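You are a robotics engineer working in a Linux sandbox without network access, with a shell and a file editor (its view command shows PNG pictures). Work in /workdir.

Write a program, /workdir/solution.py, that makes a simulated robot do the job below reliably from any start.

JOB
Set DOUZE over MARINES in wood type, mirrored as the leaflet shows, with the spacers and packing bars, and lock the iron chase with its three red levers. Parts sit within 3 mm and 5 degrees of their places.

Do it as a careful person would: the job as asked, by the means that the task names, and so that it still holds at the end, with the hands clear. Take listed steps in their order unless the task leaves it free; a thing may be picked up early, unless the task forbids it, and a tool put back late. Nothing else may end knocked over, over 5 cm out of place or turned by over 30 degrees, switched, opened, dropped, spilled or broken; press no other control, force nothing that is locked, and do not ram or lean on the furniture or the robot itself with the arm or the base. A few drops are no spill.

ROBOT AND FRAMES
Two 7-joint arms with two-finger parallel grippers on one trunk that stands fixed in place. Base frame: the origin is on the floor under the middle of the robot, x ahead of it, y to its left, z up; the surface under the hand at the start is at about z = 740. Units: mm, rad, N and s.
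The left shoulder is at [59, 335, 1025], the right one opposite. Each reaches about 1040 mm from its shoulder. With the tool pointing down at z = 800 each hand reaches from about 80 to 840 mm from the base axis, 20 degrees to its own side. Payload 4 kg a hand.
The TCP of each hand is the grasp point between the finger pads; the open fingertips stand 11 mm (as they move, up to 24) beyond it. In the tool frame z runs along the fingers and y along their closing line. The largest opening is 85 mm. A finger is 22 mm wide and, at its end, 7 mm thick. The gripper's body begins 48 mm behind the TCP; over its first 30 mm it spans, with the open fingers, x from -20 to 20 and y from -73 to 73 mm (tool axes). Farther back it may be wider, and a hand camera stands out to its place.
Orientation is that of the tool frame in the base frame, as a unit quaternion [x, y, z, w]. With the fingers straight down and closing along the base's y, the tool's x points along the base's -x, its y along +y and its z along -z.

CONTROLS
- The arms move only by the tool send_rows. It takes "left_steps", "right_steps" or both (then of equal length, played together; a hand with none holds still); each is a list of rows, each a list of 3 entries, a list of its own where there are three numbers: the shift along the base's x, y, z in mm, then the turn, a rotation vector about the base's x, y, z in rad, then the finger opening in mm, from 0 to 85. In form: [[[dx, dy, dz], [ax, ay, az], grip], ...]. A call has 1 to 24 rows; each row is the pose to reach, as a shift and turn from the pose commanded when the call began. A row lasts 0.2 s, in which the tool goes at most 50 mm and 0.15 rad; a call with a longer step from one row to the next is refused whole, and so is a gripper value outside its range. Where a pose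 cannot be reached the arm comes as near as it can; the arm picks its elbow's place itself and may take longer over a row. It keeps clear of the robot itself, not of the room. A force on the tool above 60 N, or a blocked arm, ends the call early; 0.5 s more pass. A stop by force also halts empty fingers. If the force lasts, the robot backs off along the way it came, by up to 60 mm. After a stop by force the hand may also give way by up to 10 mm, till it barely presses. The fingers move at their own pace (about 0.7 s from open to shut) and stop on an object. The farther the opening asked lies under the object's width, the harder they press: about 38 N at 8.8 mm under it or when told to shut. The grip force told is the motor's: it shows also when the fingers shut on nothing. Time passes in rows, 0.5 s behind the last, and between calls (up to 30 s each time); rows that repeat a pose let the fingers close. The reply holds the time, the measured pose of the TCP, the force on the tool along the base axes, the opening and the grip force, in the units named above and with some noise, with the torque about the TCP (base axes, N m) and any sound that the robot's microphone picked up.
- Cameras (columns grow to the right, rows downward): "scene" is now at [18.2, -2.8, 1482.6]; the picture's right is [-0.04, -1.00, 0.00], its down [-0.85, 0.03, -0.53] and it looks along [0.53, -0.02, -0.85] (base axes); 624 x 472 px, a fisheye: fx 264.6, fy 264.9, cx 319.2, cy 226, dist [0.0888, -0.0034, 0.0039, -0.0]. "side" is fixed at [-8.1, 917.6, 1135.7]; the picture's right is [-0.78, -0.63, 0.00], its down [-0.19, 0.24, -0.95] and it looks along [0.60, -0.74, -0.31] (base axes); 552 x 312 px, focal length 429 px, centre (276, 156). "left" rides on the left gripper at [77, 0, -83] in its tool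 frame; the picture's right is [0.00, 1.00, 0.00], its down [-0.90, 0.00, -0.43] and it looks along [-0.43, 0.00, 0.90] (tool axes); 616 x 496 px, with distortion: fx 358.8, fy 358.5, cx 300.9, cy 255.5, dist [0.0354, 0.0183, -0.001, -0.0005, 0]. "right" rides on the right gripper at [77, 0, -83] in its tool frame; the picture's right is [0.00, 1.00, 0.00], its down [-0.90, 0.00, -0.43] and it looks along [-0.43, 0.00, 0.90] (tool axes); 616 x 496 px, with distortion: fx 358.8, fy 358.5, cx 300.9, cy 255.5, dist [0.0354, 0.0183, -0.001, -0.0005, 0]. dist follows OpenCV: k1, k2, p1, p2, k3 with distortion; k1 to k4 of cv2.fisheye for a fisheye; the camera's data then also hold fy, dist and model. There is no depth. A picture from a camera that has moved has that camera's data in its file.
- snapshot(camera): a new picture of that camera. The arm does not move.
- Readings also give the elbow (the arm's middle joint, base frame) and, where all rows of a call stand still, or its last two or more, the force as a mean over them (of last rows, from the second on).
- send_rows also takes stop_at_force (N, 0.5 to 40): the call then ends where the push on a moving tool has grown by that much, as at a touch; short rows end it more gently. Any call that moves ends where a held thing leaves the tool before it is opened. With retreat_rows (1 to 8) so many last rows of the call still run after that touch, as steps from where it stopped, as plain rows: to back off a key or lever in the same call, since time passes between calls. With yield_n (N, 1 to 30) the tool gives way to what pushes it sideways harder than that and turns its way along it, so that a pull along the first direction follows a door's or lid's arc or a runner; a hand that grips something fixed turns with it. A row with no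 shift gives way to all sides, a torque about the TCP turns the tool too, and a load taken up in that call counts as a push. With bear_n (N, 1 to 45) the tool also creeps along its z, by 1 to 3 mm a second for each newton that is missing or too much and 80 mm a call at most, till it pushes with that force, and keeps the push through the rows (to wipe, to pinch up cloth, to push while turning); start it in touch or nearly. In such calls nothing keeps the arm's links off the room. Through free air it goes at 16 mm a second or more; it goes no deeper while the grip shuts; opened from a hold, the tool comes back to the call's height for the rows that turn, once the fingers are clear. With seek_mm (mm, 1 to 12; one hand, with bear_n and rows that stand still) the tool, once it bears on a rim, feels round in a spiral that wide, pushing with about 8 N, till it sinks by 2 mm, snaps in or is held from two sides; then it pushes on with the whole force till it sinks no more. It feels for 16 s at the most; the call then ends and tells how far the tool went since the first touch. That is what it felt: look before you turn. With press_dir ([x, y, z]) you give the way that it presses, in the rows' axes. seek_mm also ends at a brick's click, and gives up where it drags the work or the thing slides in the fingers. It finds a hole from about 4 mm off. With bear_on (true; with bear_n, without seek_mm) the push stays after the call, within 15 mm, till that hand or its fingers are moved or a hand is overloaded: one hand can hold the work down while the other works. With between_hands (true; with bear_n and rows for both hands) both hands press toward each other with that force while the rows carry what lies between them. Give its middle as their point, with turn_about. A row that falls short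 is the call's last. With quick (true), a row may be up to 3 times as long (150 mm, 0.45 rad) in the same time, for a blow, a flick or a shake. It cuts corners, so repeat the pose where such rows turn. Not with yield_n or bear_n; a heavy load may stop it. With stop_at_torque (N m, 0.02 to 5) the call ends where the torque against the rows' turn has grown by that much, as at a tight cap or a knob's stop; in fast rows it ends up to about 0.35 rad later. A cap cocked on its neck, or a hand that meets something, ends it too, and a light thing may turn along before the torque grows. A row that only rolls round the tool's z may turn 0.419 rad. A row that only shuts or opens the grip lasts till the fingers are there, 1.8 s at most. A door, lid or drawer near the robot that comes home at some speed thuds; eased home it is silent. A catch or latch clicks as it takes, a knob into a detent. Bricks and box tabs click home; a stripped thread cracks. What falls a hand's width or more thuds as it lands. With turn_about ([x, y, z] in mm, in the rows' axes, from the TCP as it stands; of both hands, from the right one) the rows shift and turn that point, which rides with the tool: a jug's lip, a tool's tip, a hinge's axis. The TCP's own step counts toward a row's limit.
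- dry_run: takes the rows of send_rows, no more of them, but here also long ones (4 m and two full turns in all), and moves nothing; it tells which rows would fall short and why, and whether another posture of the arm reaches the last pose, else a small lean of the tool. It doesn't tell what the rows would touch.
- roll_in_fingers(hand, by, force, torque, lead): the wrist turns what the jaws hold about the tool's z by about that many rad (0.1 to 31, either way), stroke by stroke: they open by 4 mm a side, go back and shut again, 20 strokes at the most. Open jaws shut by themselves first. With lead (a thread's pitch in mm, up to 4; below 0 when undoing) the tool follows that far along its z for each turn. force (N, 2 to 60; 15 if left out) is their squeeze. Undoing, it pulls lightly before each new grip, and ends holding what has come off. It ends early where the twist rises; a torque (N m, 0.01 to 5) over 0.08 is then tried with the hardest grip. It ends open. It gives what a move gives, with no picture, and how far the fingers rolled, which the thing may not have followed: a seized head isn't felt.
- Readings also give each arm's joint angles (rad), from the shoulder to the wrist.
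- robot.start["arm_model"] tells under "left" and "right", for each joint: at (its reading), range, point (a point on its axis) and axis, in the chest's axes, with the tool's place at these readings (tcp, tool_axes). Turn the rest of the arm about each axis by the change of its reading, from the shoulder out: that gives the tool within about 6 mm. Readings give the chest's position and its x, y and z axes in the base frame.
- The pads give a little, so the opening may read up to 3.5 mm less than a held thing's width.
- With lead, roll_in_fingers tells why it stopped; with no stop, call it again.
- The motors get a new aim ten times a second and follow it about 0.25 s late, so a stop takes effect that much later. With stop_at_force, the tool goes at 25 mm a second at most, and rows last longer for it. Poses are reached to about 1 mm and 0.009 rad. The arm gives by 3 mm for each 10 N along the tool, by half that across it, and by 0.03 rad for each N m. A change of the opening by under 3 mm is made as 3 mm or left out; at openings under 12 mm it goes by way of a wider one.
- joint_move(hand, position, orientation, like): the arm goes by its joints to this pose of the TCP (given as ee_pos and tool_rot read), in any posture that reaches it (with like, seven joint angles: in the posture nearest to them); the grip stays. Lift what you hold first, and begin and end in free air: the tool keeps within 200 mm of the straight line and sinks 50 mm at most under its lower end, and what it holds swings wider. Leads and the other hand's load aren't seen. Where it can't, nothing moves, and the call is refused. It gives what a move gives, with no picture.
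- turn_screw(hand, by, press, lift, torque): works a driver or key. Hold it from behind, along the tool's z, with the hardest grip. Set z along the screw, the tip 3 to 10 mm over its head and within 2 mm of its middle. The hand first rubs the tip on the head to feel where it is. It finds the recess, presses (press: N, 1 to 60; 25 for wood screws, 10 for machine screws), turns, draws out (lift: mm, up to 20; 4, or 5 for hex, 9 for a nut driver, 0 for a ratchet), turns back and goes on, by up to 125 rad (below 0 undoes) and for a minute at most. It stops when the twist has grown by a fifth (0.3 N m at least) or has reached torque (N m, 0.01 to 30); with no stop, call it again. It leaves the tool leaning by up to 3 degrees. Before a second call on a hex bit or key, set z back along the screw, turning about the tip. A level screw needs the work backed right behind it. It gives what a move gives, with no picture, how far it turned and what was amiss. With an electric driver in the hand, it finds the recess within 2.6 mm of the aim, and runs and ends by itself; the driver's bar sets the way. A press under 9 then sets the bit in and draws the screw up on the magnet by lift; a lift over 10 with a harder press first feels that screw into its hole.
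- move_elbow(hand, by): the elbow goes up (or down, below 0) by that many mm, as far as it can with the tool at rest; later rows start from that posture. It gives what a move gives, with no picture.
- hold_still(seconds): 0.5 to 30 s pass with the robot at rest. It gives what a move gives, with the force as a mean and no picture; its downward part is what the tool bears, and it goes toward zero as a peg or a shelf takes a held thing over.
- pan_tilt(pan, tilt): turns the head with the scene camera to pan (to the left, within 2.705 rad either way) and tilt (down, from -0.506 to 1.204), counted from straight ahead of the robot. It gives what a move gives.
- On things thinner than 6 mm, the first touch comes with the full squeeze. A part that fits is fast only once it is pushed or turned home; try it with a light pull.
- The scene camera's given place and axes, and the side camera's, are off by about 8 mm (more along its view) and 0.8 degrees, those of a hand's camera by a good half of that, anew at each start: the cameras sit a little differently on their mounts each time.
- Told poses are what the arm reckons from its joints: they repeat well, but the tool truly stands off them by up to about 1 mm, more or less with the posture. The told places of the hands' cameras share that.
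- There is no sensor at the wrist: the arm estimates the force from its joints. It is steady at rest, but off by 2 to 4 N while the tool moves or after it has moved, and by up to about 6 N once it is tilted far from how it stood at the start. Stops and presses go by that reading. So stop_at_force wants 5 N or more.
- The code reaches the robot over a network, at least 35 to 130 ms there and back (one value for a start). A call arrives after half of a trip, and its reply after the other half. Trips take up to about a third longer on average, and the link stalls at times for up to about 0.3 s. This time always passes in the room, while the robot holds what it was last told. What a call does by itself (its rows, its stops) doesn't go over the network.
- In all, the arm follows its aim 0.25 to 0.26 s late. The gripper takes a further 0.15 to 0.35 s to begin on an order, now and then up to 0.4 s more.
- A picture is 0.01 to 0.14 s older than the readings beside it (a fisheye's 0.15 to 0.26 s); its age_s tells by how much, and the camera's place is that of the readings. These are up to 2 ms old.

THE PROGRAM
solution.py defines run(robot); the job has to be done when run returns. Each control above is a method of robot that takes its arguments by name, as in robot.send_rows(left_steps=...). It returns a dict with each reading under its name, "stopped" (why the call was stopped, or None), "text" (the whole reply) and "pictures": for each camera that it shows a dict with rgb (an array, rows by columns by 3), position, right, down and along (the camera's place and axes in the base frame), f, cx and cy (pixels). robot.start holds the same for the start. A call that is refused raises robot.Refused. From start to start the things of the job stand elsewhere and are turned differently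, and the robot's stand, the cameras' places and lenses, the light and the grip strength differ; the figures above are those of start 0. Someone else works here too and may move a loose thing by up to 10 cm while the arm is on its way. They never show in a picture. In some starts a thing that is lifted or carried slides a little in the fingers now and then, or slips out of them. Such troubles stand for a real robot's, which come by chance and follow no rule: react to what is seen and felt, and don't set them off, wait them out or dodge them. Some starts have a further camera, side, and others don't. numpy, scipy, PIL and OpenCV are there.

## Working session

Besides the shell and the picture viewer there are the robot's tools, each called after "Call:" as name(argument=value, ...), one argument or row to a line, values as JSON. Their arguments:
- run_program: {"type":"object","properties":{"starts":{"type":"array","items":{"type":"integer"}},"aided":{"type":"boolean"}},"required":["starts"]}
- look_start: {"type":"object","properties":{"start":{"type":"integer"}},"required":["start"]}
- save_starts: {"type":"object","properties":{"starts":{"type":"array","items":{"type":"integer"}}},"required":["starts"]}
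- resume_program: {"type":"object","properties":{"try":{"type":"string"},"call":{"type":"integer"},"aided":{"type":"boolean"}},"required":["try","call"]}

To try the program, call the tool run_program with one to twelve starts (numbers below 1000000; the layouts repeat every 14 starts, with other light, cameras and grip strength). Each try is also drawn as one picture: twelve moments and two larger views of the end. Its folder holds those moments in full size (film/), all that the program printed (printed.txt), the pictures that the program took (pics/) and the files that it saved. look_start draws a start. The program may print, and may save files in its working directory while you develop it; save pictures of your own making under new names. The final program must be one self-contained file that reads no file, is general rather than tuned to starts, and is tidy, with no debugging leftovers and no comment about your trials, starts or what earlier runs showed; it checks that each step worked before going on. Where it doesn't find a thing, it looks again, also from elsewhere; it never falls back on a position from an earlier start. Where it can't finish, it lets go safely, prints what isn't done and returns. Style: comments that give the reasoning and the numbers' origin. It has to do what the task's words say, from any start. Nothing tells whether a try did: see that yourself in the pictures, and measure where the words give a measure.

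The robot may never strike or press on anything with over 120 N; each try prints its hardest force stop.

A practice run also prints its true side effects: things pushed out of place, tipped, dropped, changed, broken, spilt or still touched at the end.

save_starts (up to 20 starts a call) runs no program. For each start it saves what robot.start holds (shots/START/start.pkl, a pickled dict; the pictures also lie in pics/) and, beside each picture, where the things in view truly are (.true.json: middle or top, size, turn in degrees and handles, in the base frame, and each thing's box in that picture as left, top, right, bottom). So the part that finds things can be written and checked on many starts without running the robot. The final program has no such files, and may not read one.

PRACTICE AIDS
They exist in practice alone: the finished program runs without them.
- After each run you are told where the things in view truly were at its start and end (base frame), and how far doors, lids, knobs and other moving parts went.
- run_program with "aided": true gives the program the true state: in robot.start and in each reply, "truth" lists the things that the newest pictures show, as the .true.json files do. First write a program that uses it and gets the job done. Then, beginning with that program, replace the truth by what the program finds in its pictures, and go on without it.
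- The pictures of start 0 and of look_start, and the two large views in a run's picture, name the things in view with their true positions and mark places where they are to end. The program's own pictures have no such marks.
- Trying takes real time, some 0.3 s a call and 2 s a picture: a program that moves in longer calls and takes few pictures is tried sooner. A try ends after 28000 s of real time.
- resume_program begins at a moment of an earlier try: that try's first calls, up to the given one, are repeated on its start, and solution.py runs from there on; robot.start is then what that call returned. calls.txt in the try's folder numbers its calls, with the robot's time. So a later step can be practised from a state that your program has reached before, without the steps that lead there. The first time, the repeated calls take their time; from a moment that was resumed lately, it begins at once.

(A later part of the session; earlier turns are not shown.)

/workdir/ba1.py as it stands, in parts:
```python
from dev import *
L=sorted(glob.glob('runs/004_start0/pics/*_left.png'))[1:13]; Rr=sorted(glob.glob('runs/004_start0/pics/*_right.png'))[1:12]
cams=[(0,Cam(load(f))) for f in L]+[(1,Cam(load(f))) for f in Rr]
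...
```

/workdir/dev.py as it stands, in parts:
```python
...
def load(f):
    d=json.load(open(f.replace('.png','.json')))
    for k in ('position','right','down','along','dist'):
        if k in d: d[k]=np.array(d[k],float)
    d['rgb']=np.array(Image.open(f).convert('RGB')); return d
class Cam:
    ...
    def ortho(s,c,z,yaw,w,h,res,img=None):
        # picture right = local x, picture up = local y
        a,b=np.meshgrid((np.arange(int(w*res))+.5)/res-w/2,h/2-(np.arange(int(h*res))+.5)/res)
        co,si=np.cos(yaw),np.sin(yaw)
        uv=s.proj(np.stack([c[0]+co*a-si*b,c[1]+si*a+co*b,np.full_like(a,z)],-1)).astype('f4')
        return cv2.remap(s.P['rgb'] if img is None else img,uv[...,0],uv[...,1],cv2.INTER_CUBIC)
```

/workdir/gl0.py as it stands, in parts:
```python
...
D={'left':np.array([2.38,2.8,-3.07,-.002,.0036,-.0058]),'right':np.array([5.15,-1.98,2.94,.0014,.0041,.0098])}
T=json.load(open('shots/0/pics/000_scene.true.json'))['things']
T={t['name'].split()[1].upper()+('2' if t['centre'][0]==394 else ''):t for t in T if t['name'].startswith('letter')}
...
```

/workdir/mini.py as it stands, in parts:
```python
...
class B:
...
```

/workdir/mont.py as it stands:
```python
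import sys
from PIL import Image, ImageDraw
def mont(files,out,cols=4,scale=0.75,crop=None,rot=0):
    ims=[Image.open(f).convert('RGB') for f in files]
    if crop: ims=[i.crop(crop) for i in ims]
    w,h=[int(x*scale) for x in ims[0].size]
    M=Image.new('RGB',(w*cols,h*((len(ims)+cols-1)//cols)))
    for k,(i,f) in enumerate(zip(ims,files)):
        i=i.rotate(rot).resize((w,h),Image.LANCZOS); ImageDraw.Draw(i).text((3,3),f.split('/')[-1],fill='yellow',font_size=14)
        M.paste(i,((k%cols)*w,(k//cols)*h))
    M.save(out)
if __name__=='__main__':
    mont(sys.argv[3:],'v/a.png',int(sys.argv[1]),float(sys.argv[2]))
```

View /workdir/v/a.png

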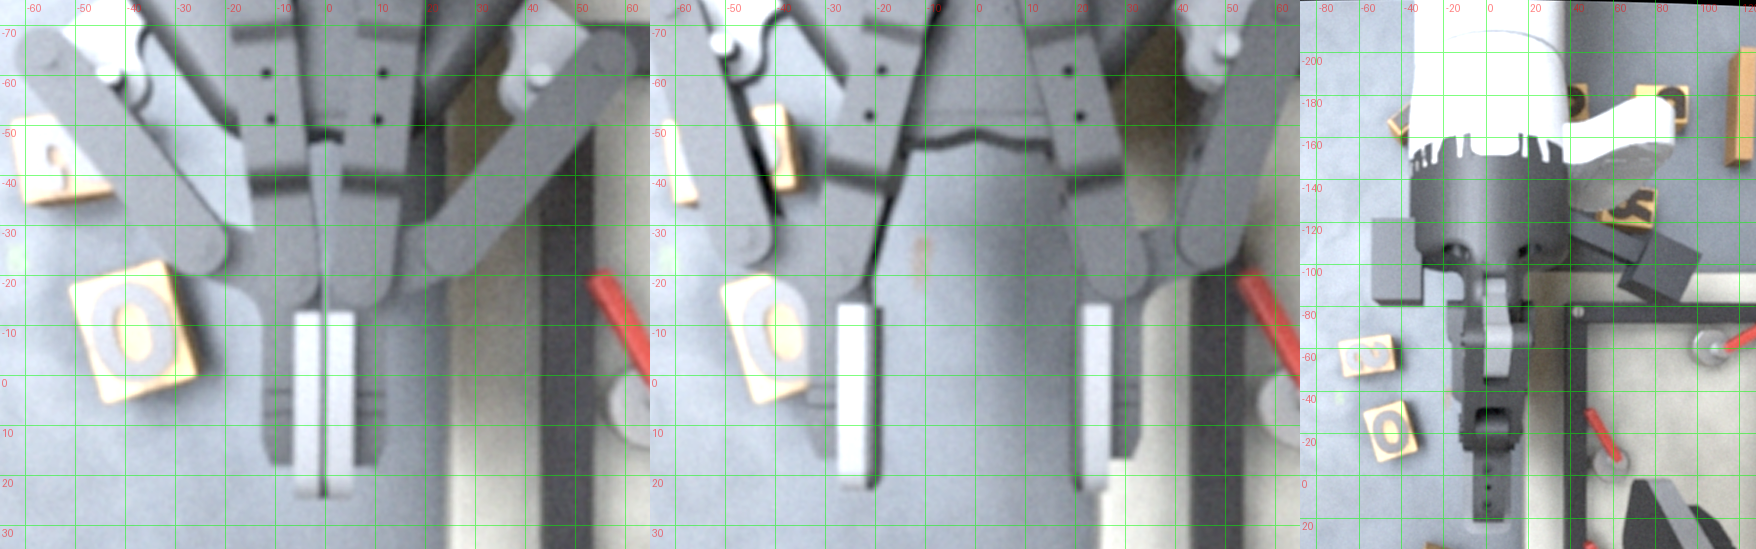

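View /workdir/v/b.png

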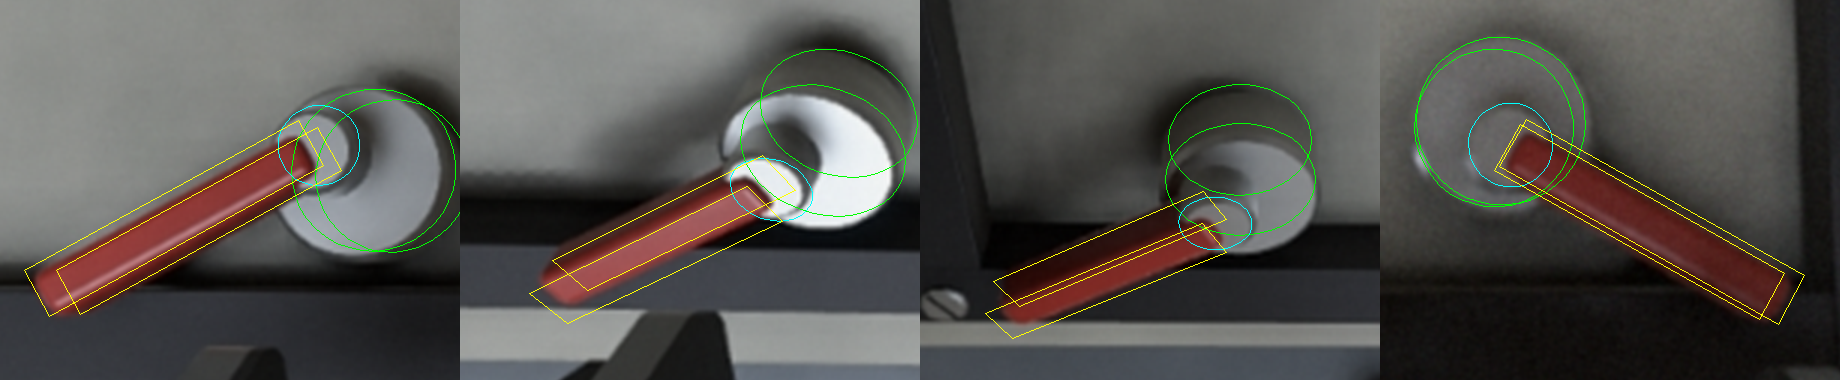

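```bash
cd /workdir
cat > gl1.py <<'EOF'
from dev import *
from gl0 import T,D
T['C']=dict(centre=[514,337],yaw=90,size=[26,36]); T['P']=dict(centre=[583,339],yaw=-92,size=[25,36])
V=dict(R='082_left',C='084_left',P='086_left',A='088_left',I='091_left',S='093_left',O='096_left',M='098_left',D='123_right',E2='125_right',E='128_right',U='130_right',N='132_right',Z='134_right')
ims=[];G={}
for k,f in V.items():
    c=Cam(load(f'runs/005_start0/pics/{f}.png'),D[f[4:]]+[0,0,-1.2,0,0,0]); t=T[k]; cen=np.array(t['centre'][:2],float); yaw=np.radians(t['yaw']); w=t['size'][0]
    rgb=c.P['rgb'].astype('f4'); res=10
    ch=rgb[...,0]-rgb[...,2]*.95
    def wood(z,cen,yaw):
        o=c.ortho(cen,z,yaw,50,50,res,ch); top=cv2.GaussianBlur(cv2.dilate(cv2.GaussianBlur(o,(0,0),5),np.ones((130,130))),(0,0),30); return o,top
    for it in range(3):
        o,top=wood(760,cen,yaw); m=(o>.36*top)&(o>6)
        n,lab,st,ce=cv2.connectedComponentsWithStats(m.astype('u1')); keep=[i for i in range(1,n) if st[i,4]>300 and np.hypot(*(ce[i]-250))<220]
        pts=np.argwhere(np.isin(lab,keep))[:,::-1].astype('f4'); (x,y),(a,b),ang=cv2.minAreaRect(pts)
        if ang>45: ang-=90; a,b=b,a
        d=np.array([x+.5-250,250-y-.5])/res; cen=cen+[d[0]*np.cos(yaw)-d[1]*np.sin(yaw),d[0]*np.sin(yaw)+d[1]*np.cos(yaw)]; yaw-=np.radians(ang)
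    # glyph edge: half way between ink and wood in the red channel
    o=c.ortho(cen,763,yaw,50,50,res,rgb[...,0]); o2,top=wood(763,cen,yaw)
    inside=np.zeros((500,500),bool); inside[250-172:250+172,int(250-a/2+8):int(250+a/2-8)]=1
    def level(m): return cv2.GaussianBlur(o*m,(0,0),50)/(cv2.GaussianBlur(m.astype('f4'),(0,0),50)+1e-6)
    ink=cv2.erode(((o2<.4*top)&inside).astype('u1'),np.ones((15,15)))>0; wd=(o2>.7*top)&inside
    m=((o<(level(ink)+level(wd))/2)&inside).astype('u1'); m=cv2.morphologyEx(m,cv2.MORPH_OPEN,np.ones((5,5)))
    n,lab,st,ce=cv2.connectedComponentsWithStats(m); m=(lab==1+st[1:,4].argmax()).astype('u1')
    ys,xs=np.nonzero(m); print(k,(cen-t['centre'][:2]).round(1),round(np.degrees(yaw)-t['yaw'],1),'block',round(a/10,1),round(b/10,1),w,'glyph',(np.array([xs.min(),xs.max()+1,ys.min(),ys.max()+1])-250)/10,'asym',round((m!=m[::-1,::-1]).sum()/100))
    G[k]=m
    v=(np.clip(c.ortho(cen,763,yaw,50,50,res)/255*1.8,0,1)*255).astype('u1').copy()
    cv2.drawContours(v,cv2.findContours(m,cv2.RETR_LIST,cv2.CHAIN_APPROX_NONE)[0],-1,(0,255,0),2); ims.append(cv2.resize(v[40:460,50:450],None,fx=.6,fy=.6,interpolation=cv2.INTER_AREA))
pickle.dump(G,open('glyphs.pkl','wb'))
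Image.fromarray(np.vstack([np.hstack(ims[:7]),np.hstack(ims[7:])])).save('v/a.png')
EOF
python3 gl1.py
```

```text
R [ 0.1 -0. ] 0.0 block 27.7 36.7 27.0 glyph [-11.3  11.7 -15.7  15.7] asym 296
C [-3.9  1.5] 4.0 block 26.6 36.7 26 glyph [-11.3  11.  -15.7  15.5] asym 114
P [-3.1 -0.5] 1.0 block 26.3 36.7 25 glyph [-10.9  11.1 -15.6  15.8] asym 353
A [-0.1  0.7] -0.3 block 29.7 36.5 29.0 glyph [-12.4  12.3 -16.2  15.6] asym 318
I [11.3  5.5] 22.7 block 9.5 33.5 14.0 glyph [-3.8  3.9 -2.6 17.2] asym 181Traceback (most recent call last):
  File "/workdir/gl1.py", line 24, in <module>
    n,lab,st,ce=cv2.connectedComponentsWithStats(m); m=(lab==1+st[1:,4].argmax()).astype('u1')
                                                               ~~~~~~~~~~~~~~~^^
ValueError: attempt to get argmax of an empty sequence
```

View /workdir/v/a.png

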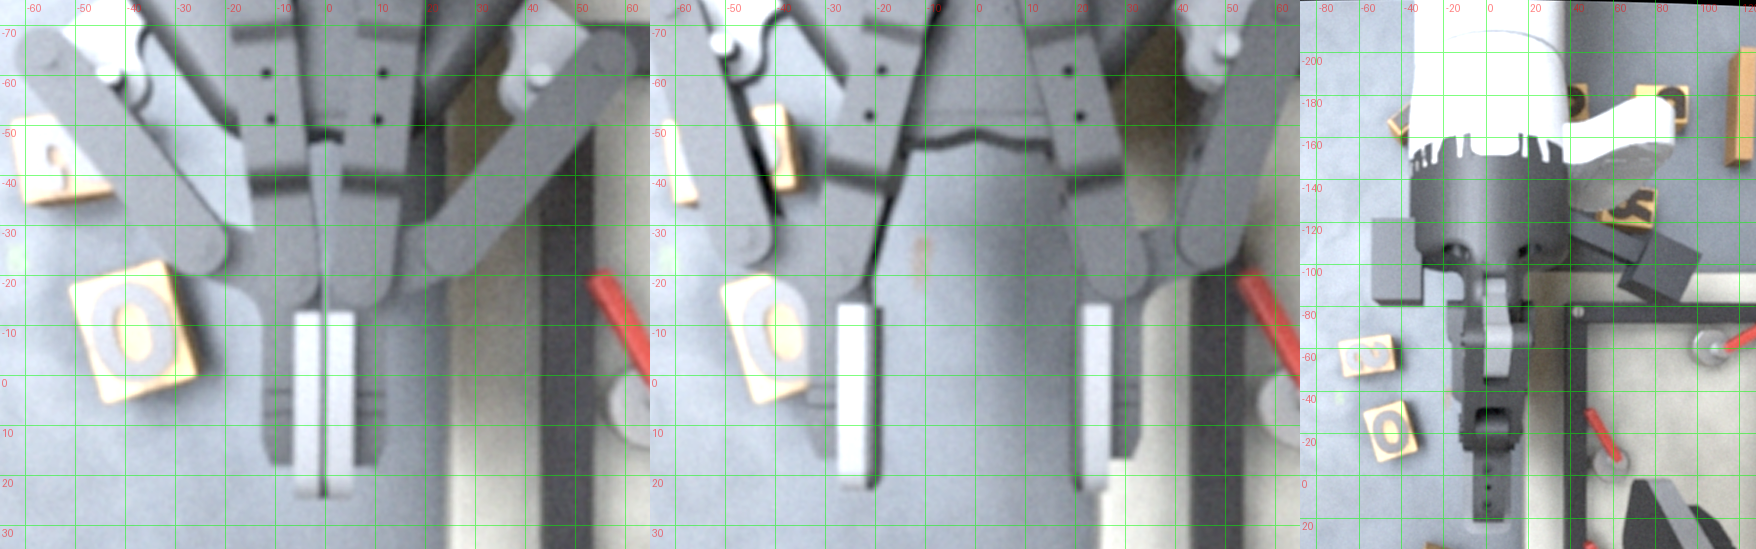

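```bash
cd /workdir; p=runs/005_start0/pics; python3 mont.py 3 0.6 $p/091_left.png $p/093_left.png $p/096_left.png; cat $p/091_left.json
```

```text
{"position": [442.6, 444.9, 908.5], "right": [0.2673, -0.9636, -0.0036], "down": [-0.9636, -0.2673, -0.0022], "along": [0.0011, 0.004, -1.0], "f": 358.8, "cx": 300.9, "cy": 255.5, "fy": 358.5, "dist": [0.0354, 0.0183, -0.001, -0.0005, 0], "model": "radial", "age_s": 0.016}
```

View /workdir/v/a.png

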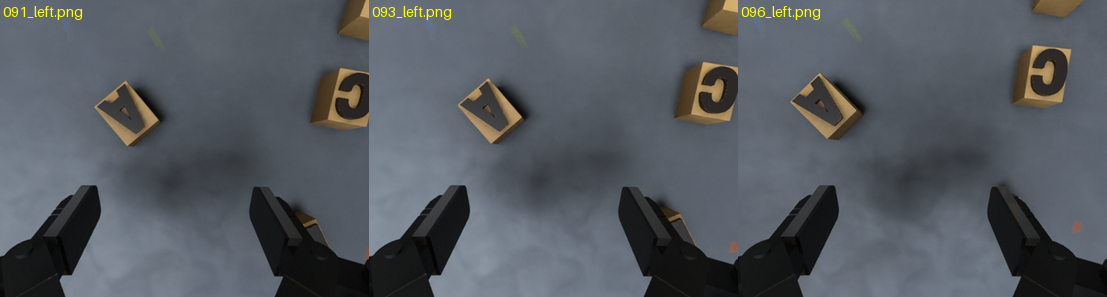

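```bash
cd /workdir; sed -i "s/I='091_left',S='093_left',O='096_left'/I='080_left',S='087_left',O='095_left'/; s#runs/005_start0/pics/{f}.png'#runs/00{4 if k in \"ISO\" else 5}_start0/pics/{f}.png'#" gl1.py; python3 gl1.py
```

```text
R [ 0.1 -0. ] 0.0 block 27.7 36.7 27.0 glyph [-11.3  11.7 -15.7  15.7] asym 296
C [-3.9  1.5] 4.0 block 26.6 36.7 26 glyph [-11.3  11.  -15.7  15.5] asym 114
P [-3.1 -0.5] 1.0 block 26.3 36.7 25 glyph [-10.9  11.1 -15.6  15.8] asym 353
A [-0.1  0.7] -0.3 block 29.7 36.5 29.0 glyph [-12.4  12.3 -16.2  15.6] asym 318
I [-0.   0.2] -0.5 block 14.5 36.6 14.0 glyph [ -5.    4.9 -15.7  15.6] asym 10
S [ 0.1 -0.4] -0.6 block 25.3 36.5 24.0 glyph [-10.6  10.3 -15.7  15.5] asym 74
O [-0.  -0.4] -0.3 block 29.1 36.7 28.0 glyph [-12.4  12.3 -15.6  15.7] asym 27
M [0.2 1. ] -0.4 block 35.1 36.9 34.0 glyph [-15.4  15.6 -15.9  15.6] asym 165
D [ 0.7 -1.4] -0.2 block 28.3 37.1 28.0 glyph [-11.8  12.  -16.1  15.7] asym 174
E2 [ 0.3 -1.4] 0.0 block 23.7 36.8 22.0 glyph [ -9.5  11.  -15.7  15.7] asym 192
E [-0.2 -1.2] -0.4 block 23.5 37.1 22.0 glyph [ -9.4   9.4 -15.8  17.2] asym 171
U [-0.1 -0.5] -0.6 block 27.7 37.0 26.0 glyph [-11.6  13.  -15.7  15.6] asym 248
N [-0.  -0.9] -0.3 block 29.3 37.1 28.0 glyph [-13.9  12.2 -16.   15.9] asym 99
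Z [-0.2 -0.4] -0.5 block 24.4 36.9 24.0 glyph [ -9.9  11.4 -15.6  16.3] asym 81
```

View /workdir/v/a.png

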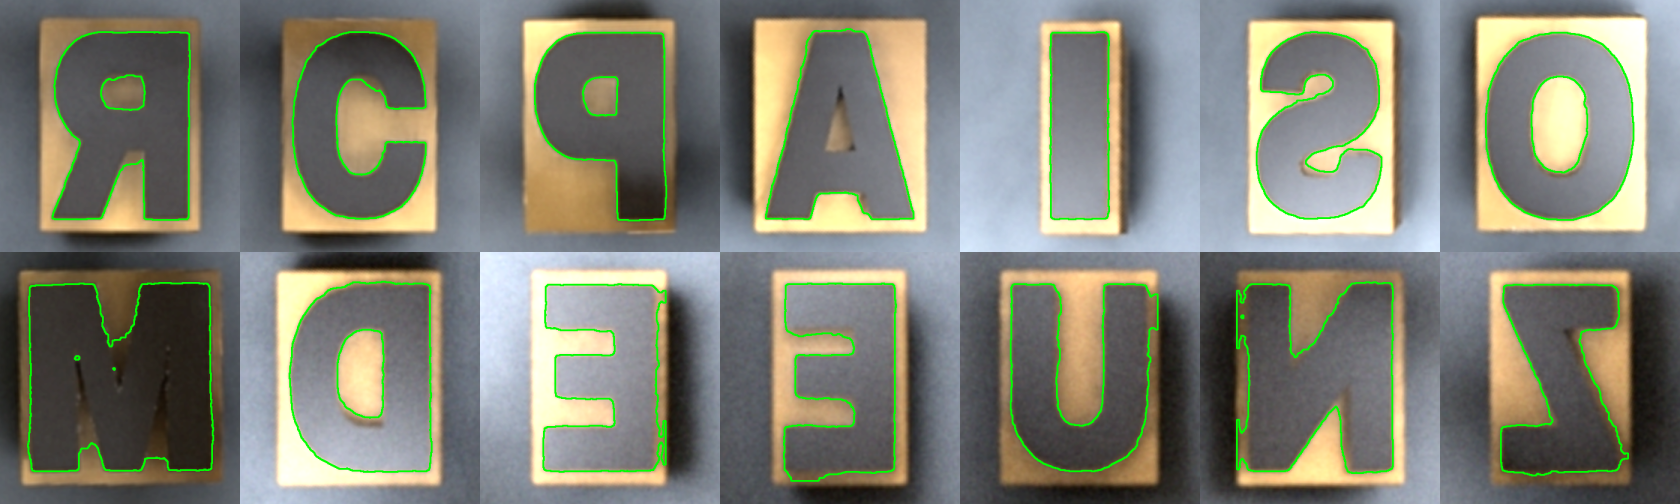

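```bash
cd /workdir; cat > col.py <<'EOF'
from dev import *
np.set_printoptions(suppress=True,linewidth=200,precision=2)
import collections
S=collections.defaultdict(list); ims=[]
for s in list(range(14))+[14,15,28,29]:
  for cam in ('left','right'):
    f=f'shots/{s}/pics/000_{cam}.png'; c=Cam(load(f)); T=json.load(open(f.replace('.png','.true.json')))['things']
    rgb=cv2.GaussianBlur(c.P['rgb'].astype('f4'),(0,0),.8); L=np.log(rgb+6); a=L[...,0]-L[...,2]; b=L[...,0]-L[...,1]
    ta,tb=np.median(a[:300]),np.median(b[:300]); S['table'].append([ta,tb,np.median(rgb[:300]),np.percentile(a[:300],10)-ta,np.percentile(a[:300],70)-ta,(a-cv2.medianBlur(a,5))[:300].std()])
    for t in T:
        if 'box' not in t: continue
        x0,y0,x1,y1=t['box']
        if y1>300 or y0<3 or x0<3 or x1>612: continue
        A=a[y0:y1,x0:x1]-ta; B=b[y0:y1,x0:x1]-tb; m=A>.6*A.max()
        S[t['name'].split()[0]].append([np.median(A[m]),np.median(B[m]),np.median(B[m])/np.median(A[m]),np.median(rgb[y0:y1,x0:x1,0][m])/np.median(rgb[:300])])
    if cam=='left' and s in (1,4,8,9,11,12): ims.append(np.vstack([c.P['rgb'],np.repeat((np.clip((a-ta+.2)/1.3,0,1)*255).astype('u1')[...,None],3,2)]))
for k,v in S.items(): v=np.array(v); print(k,len(v),'min',v.min(0),'med',np.median(v,0),'max',v.max(0))
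Image.fromarray(np.hstack(ims[:4])).resize((1848,744)).save('v/a.png')
for f in sorted(glob.glob('runs/004_start0/pics/*_left.png'))[:36:4]:
    rgb=np.array(Image.open(f).convert('RGB')).astype('f4'); print(f[-12:],rgb[440:490,5:40].mean((0,1)),np.median(rgb[:300],axis=(0,1)))
EOF
python3 col.py
```

```text
table 36 min [-0.21 -0.13 90.29 -0.02  0.01  0.01] med [ -0.06  -0.04 108.72  -0.02   0.01   0.01] max [  0.06   0.04 139.4   -0.01   0.1    0.01]
letter 132 min [0.44 0.18 0.35 0.66] med [0.67 0.25 0.38 1.09] max [0.8  0.31 0.44 1.65]
blank 20 min [0.36 0.21 0.51 0.65] med [0.69 0.37 0.54 0.95] max [0.77 0.4  0.62 1.55]
short 2 min [0.7  0.3  0.44 1.07] med [0.71 0.31 0.44 1.2 ] max [0.72 0.32 0.44 1.32]
000_left.png [29.91 30.51 31.66] [112. 120. 130.]
015_left.png [14.99 14.85 14.  ] [103. 108. 111.]
029_left.png [24.71 24.7  23.88] [100. 103. 102.]
043_left.png [19.8  20.21 21.02] [119. 120. 116.]
058_left.png [20.71 20.71 20.18] [103. 109. 115.]
073_left.png [17.91 17.83 17.57] [106. 115. 124.]
087_left.png [17.24 16.7  15.78] [111. 118. 124.]
102_left.png [14.05 14.07 13.88] [82. 87. 93.]
116_left.png [22.11 21.91 21.68] [79. 85. 91.]
```

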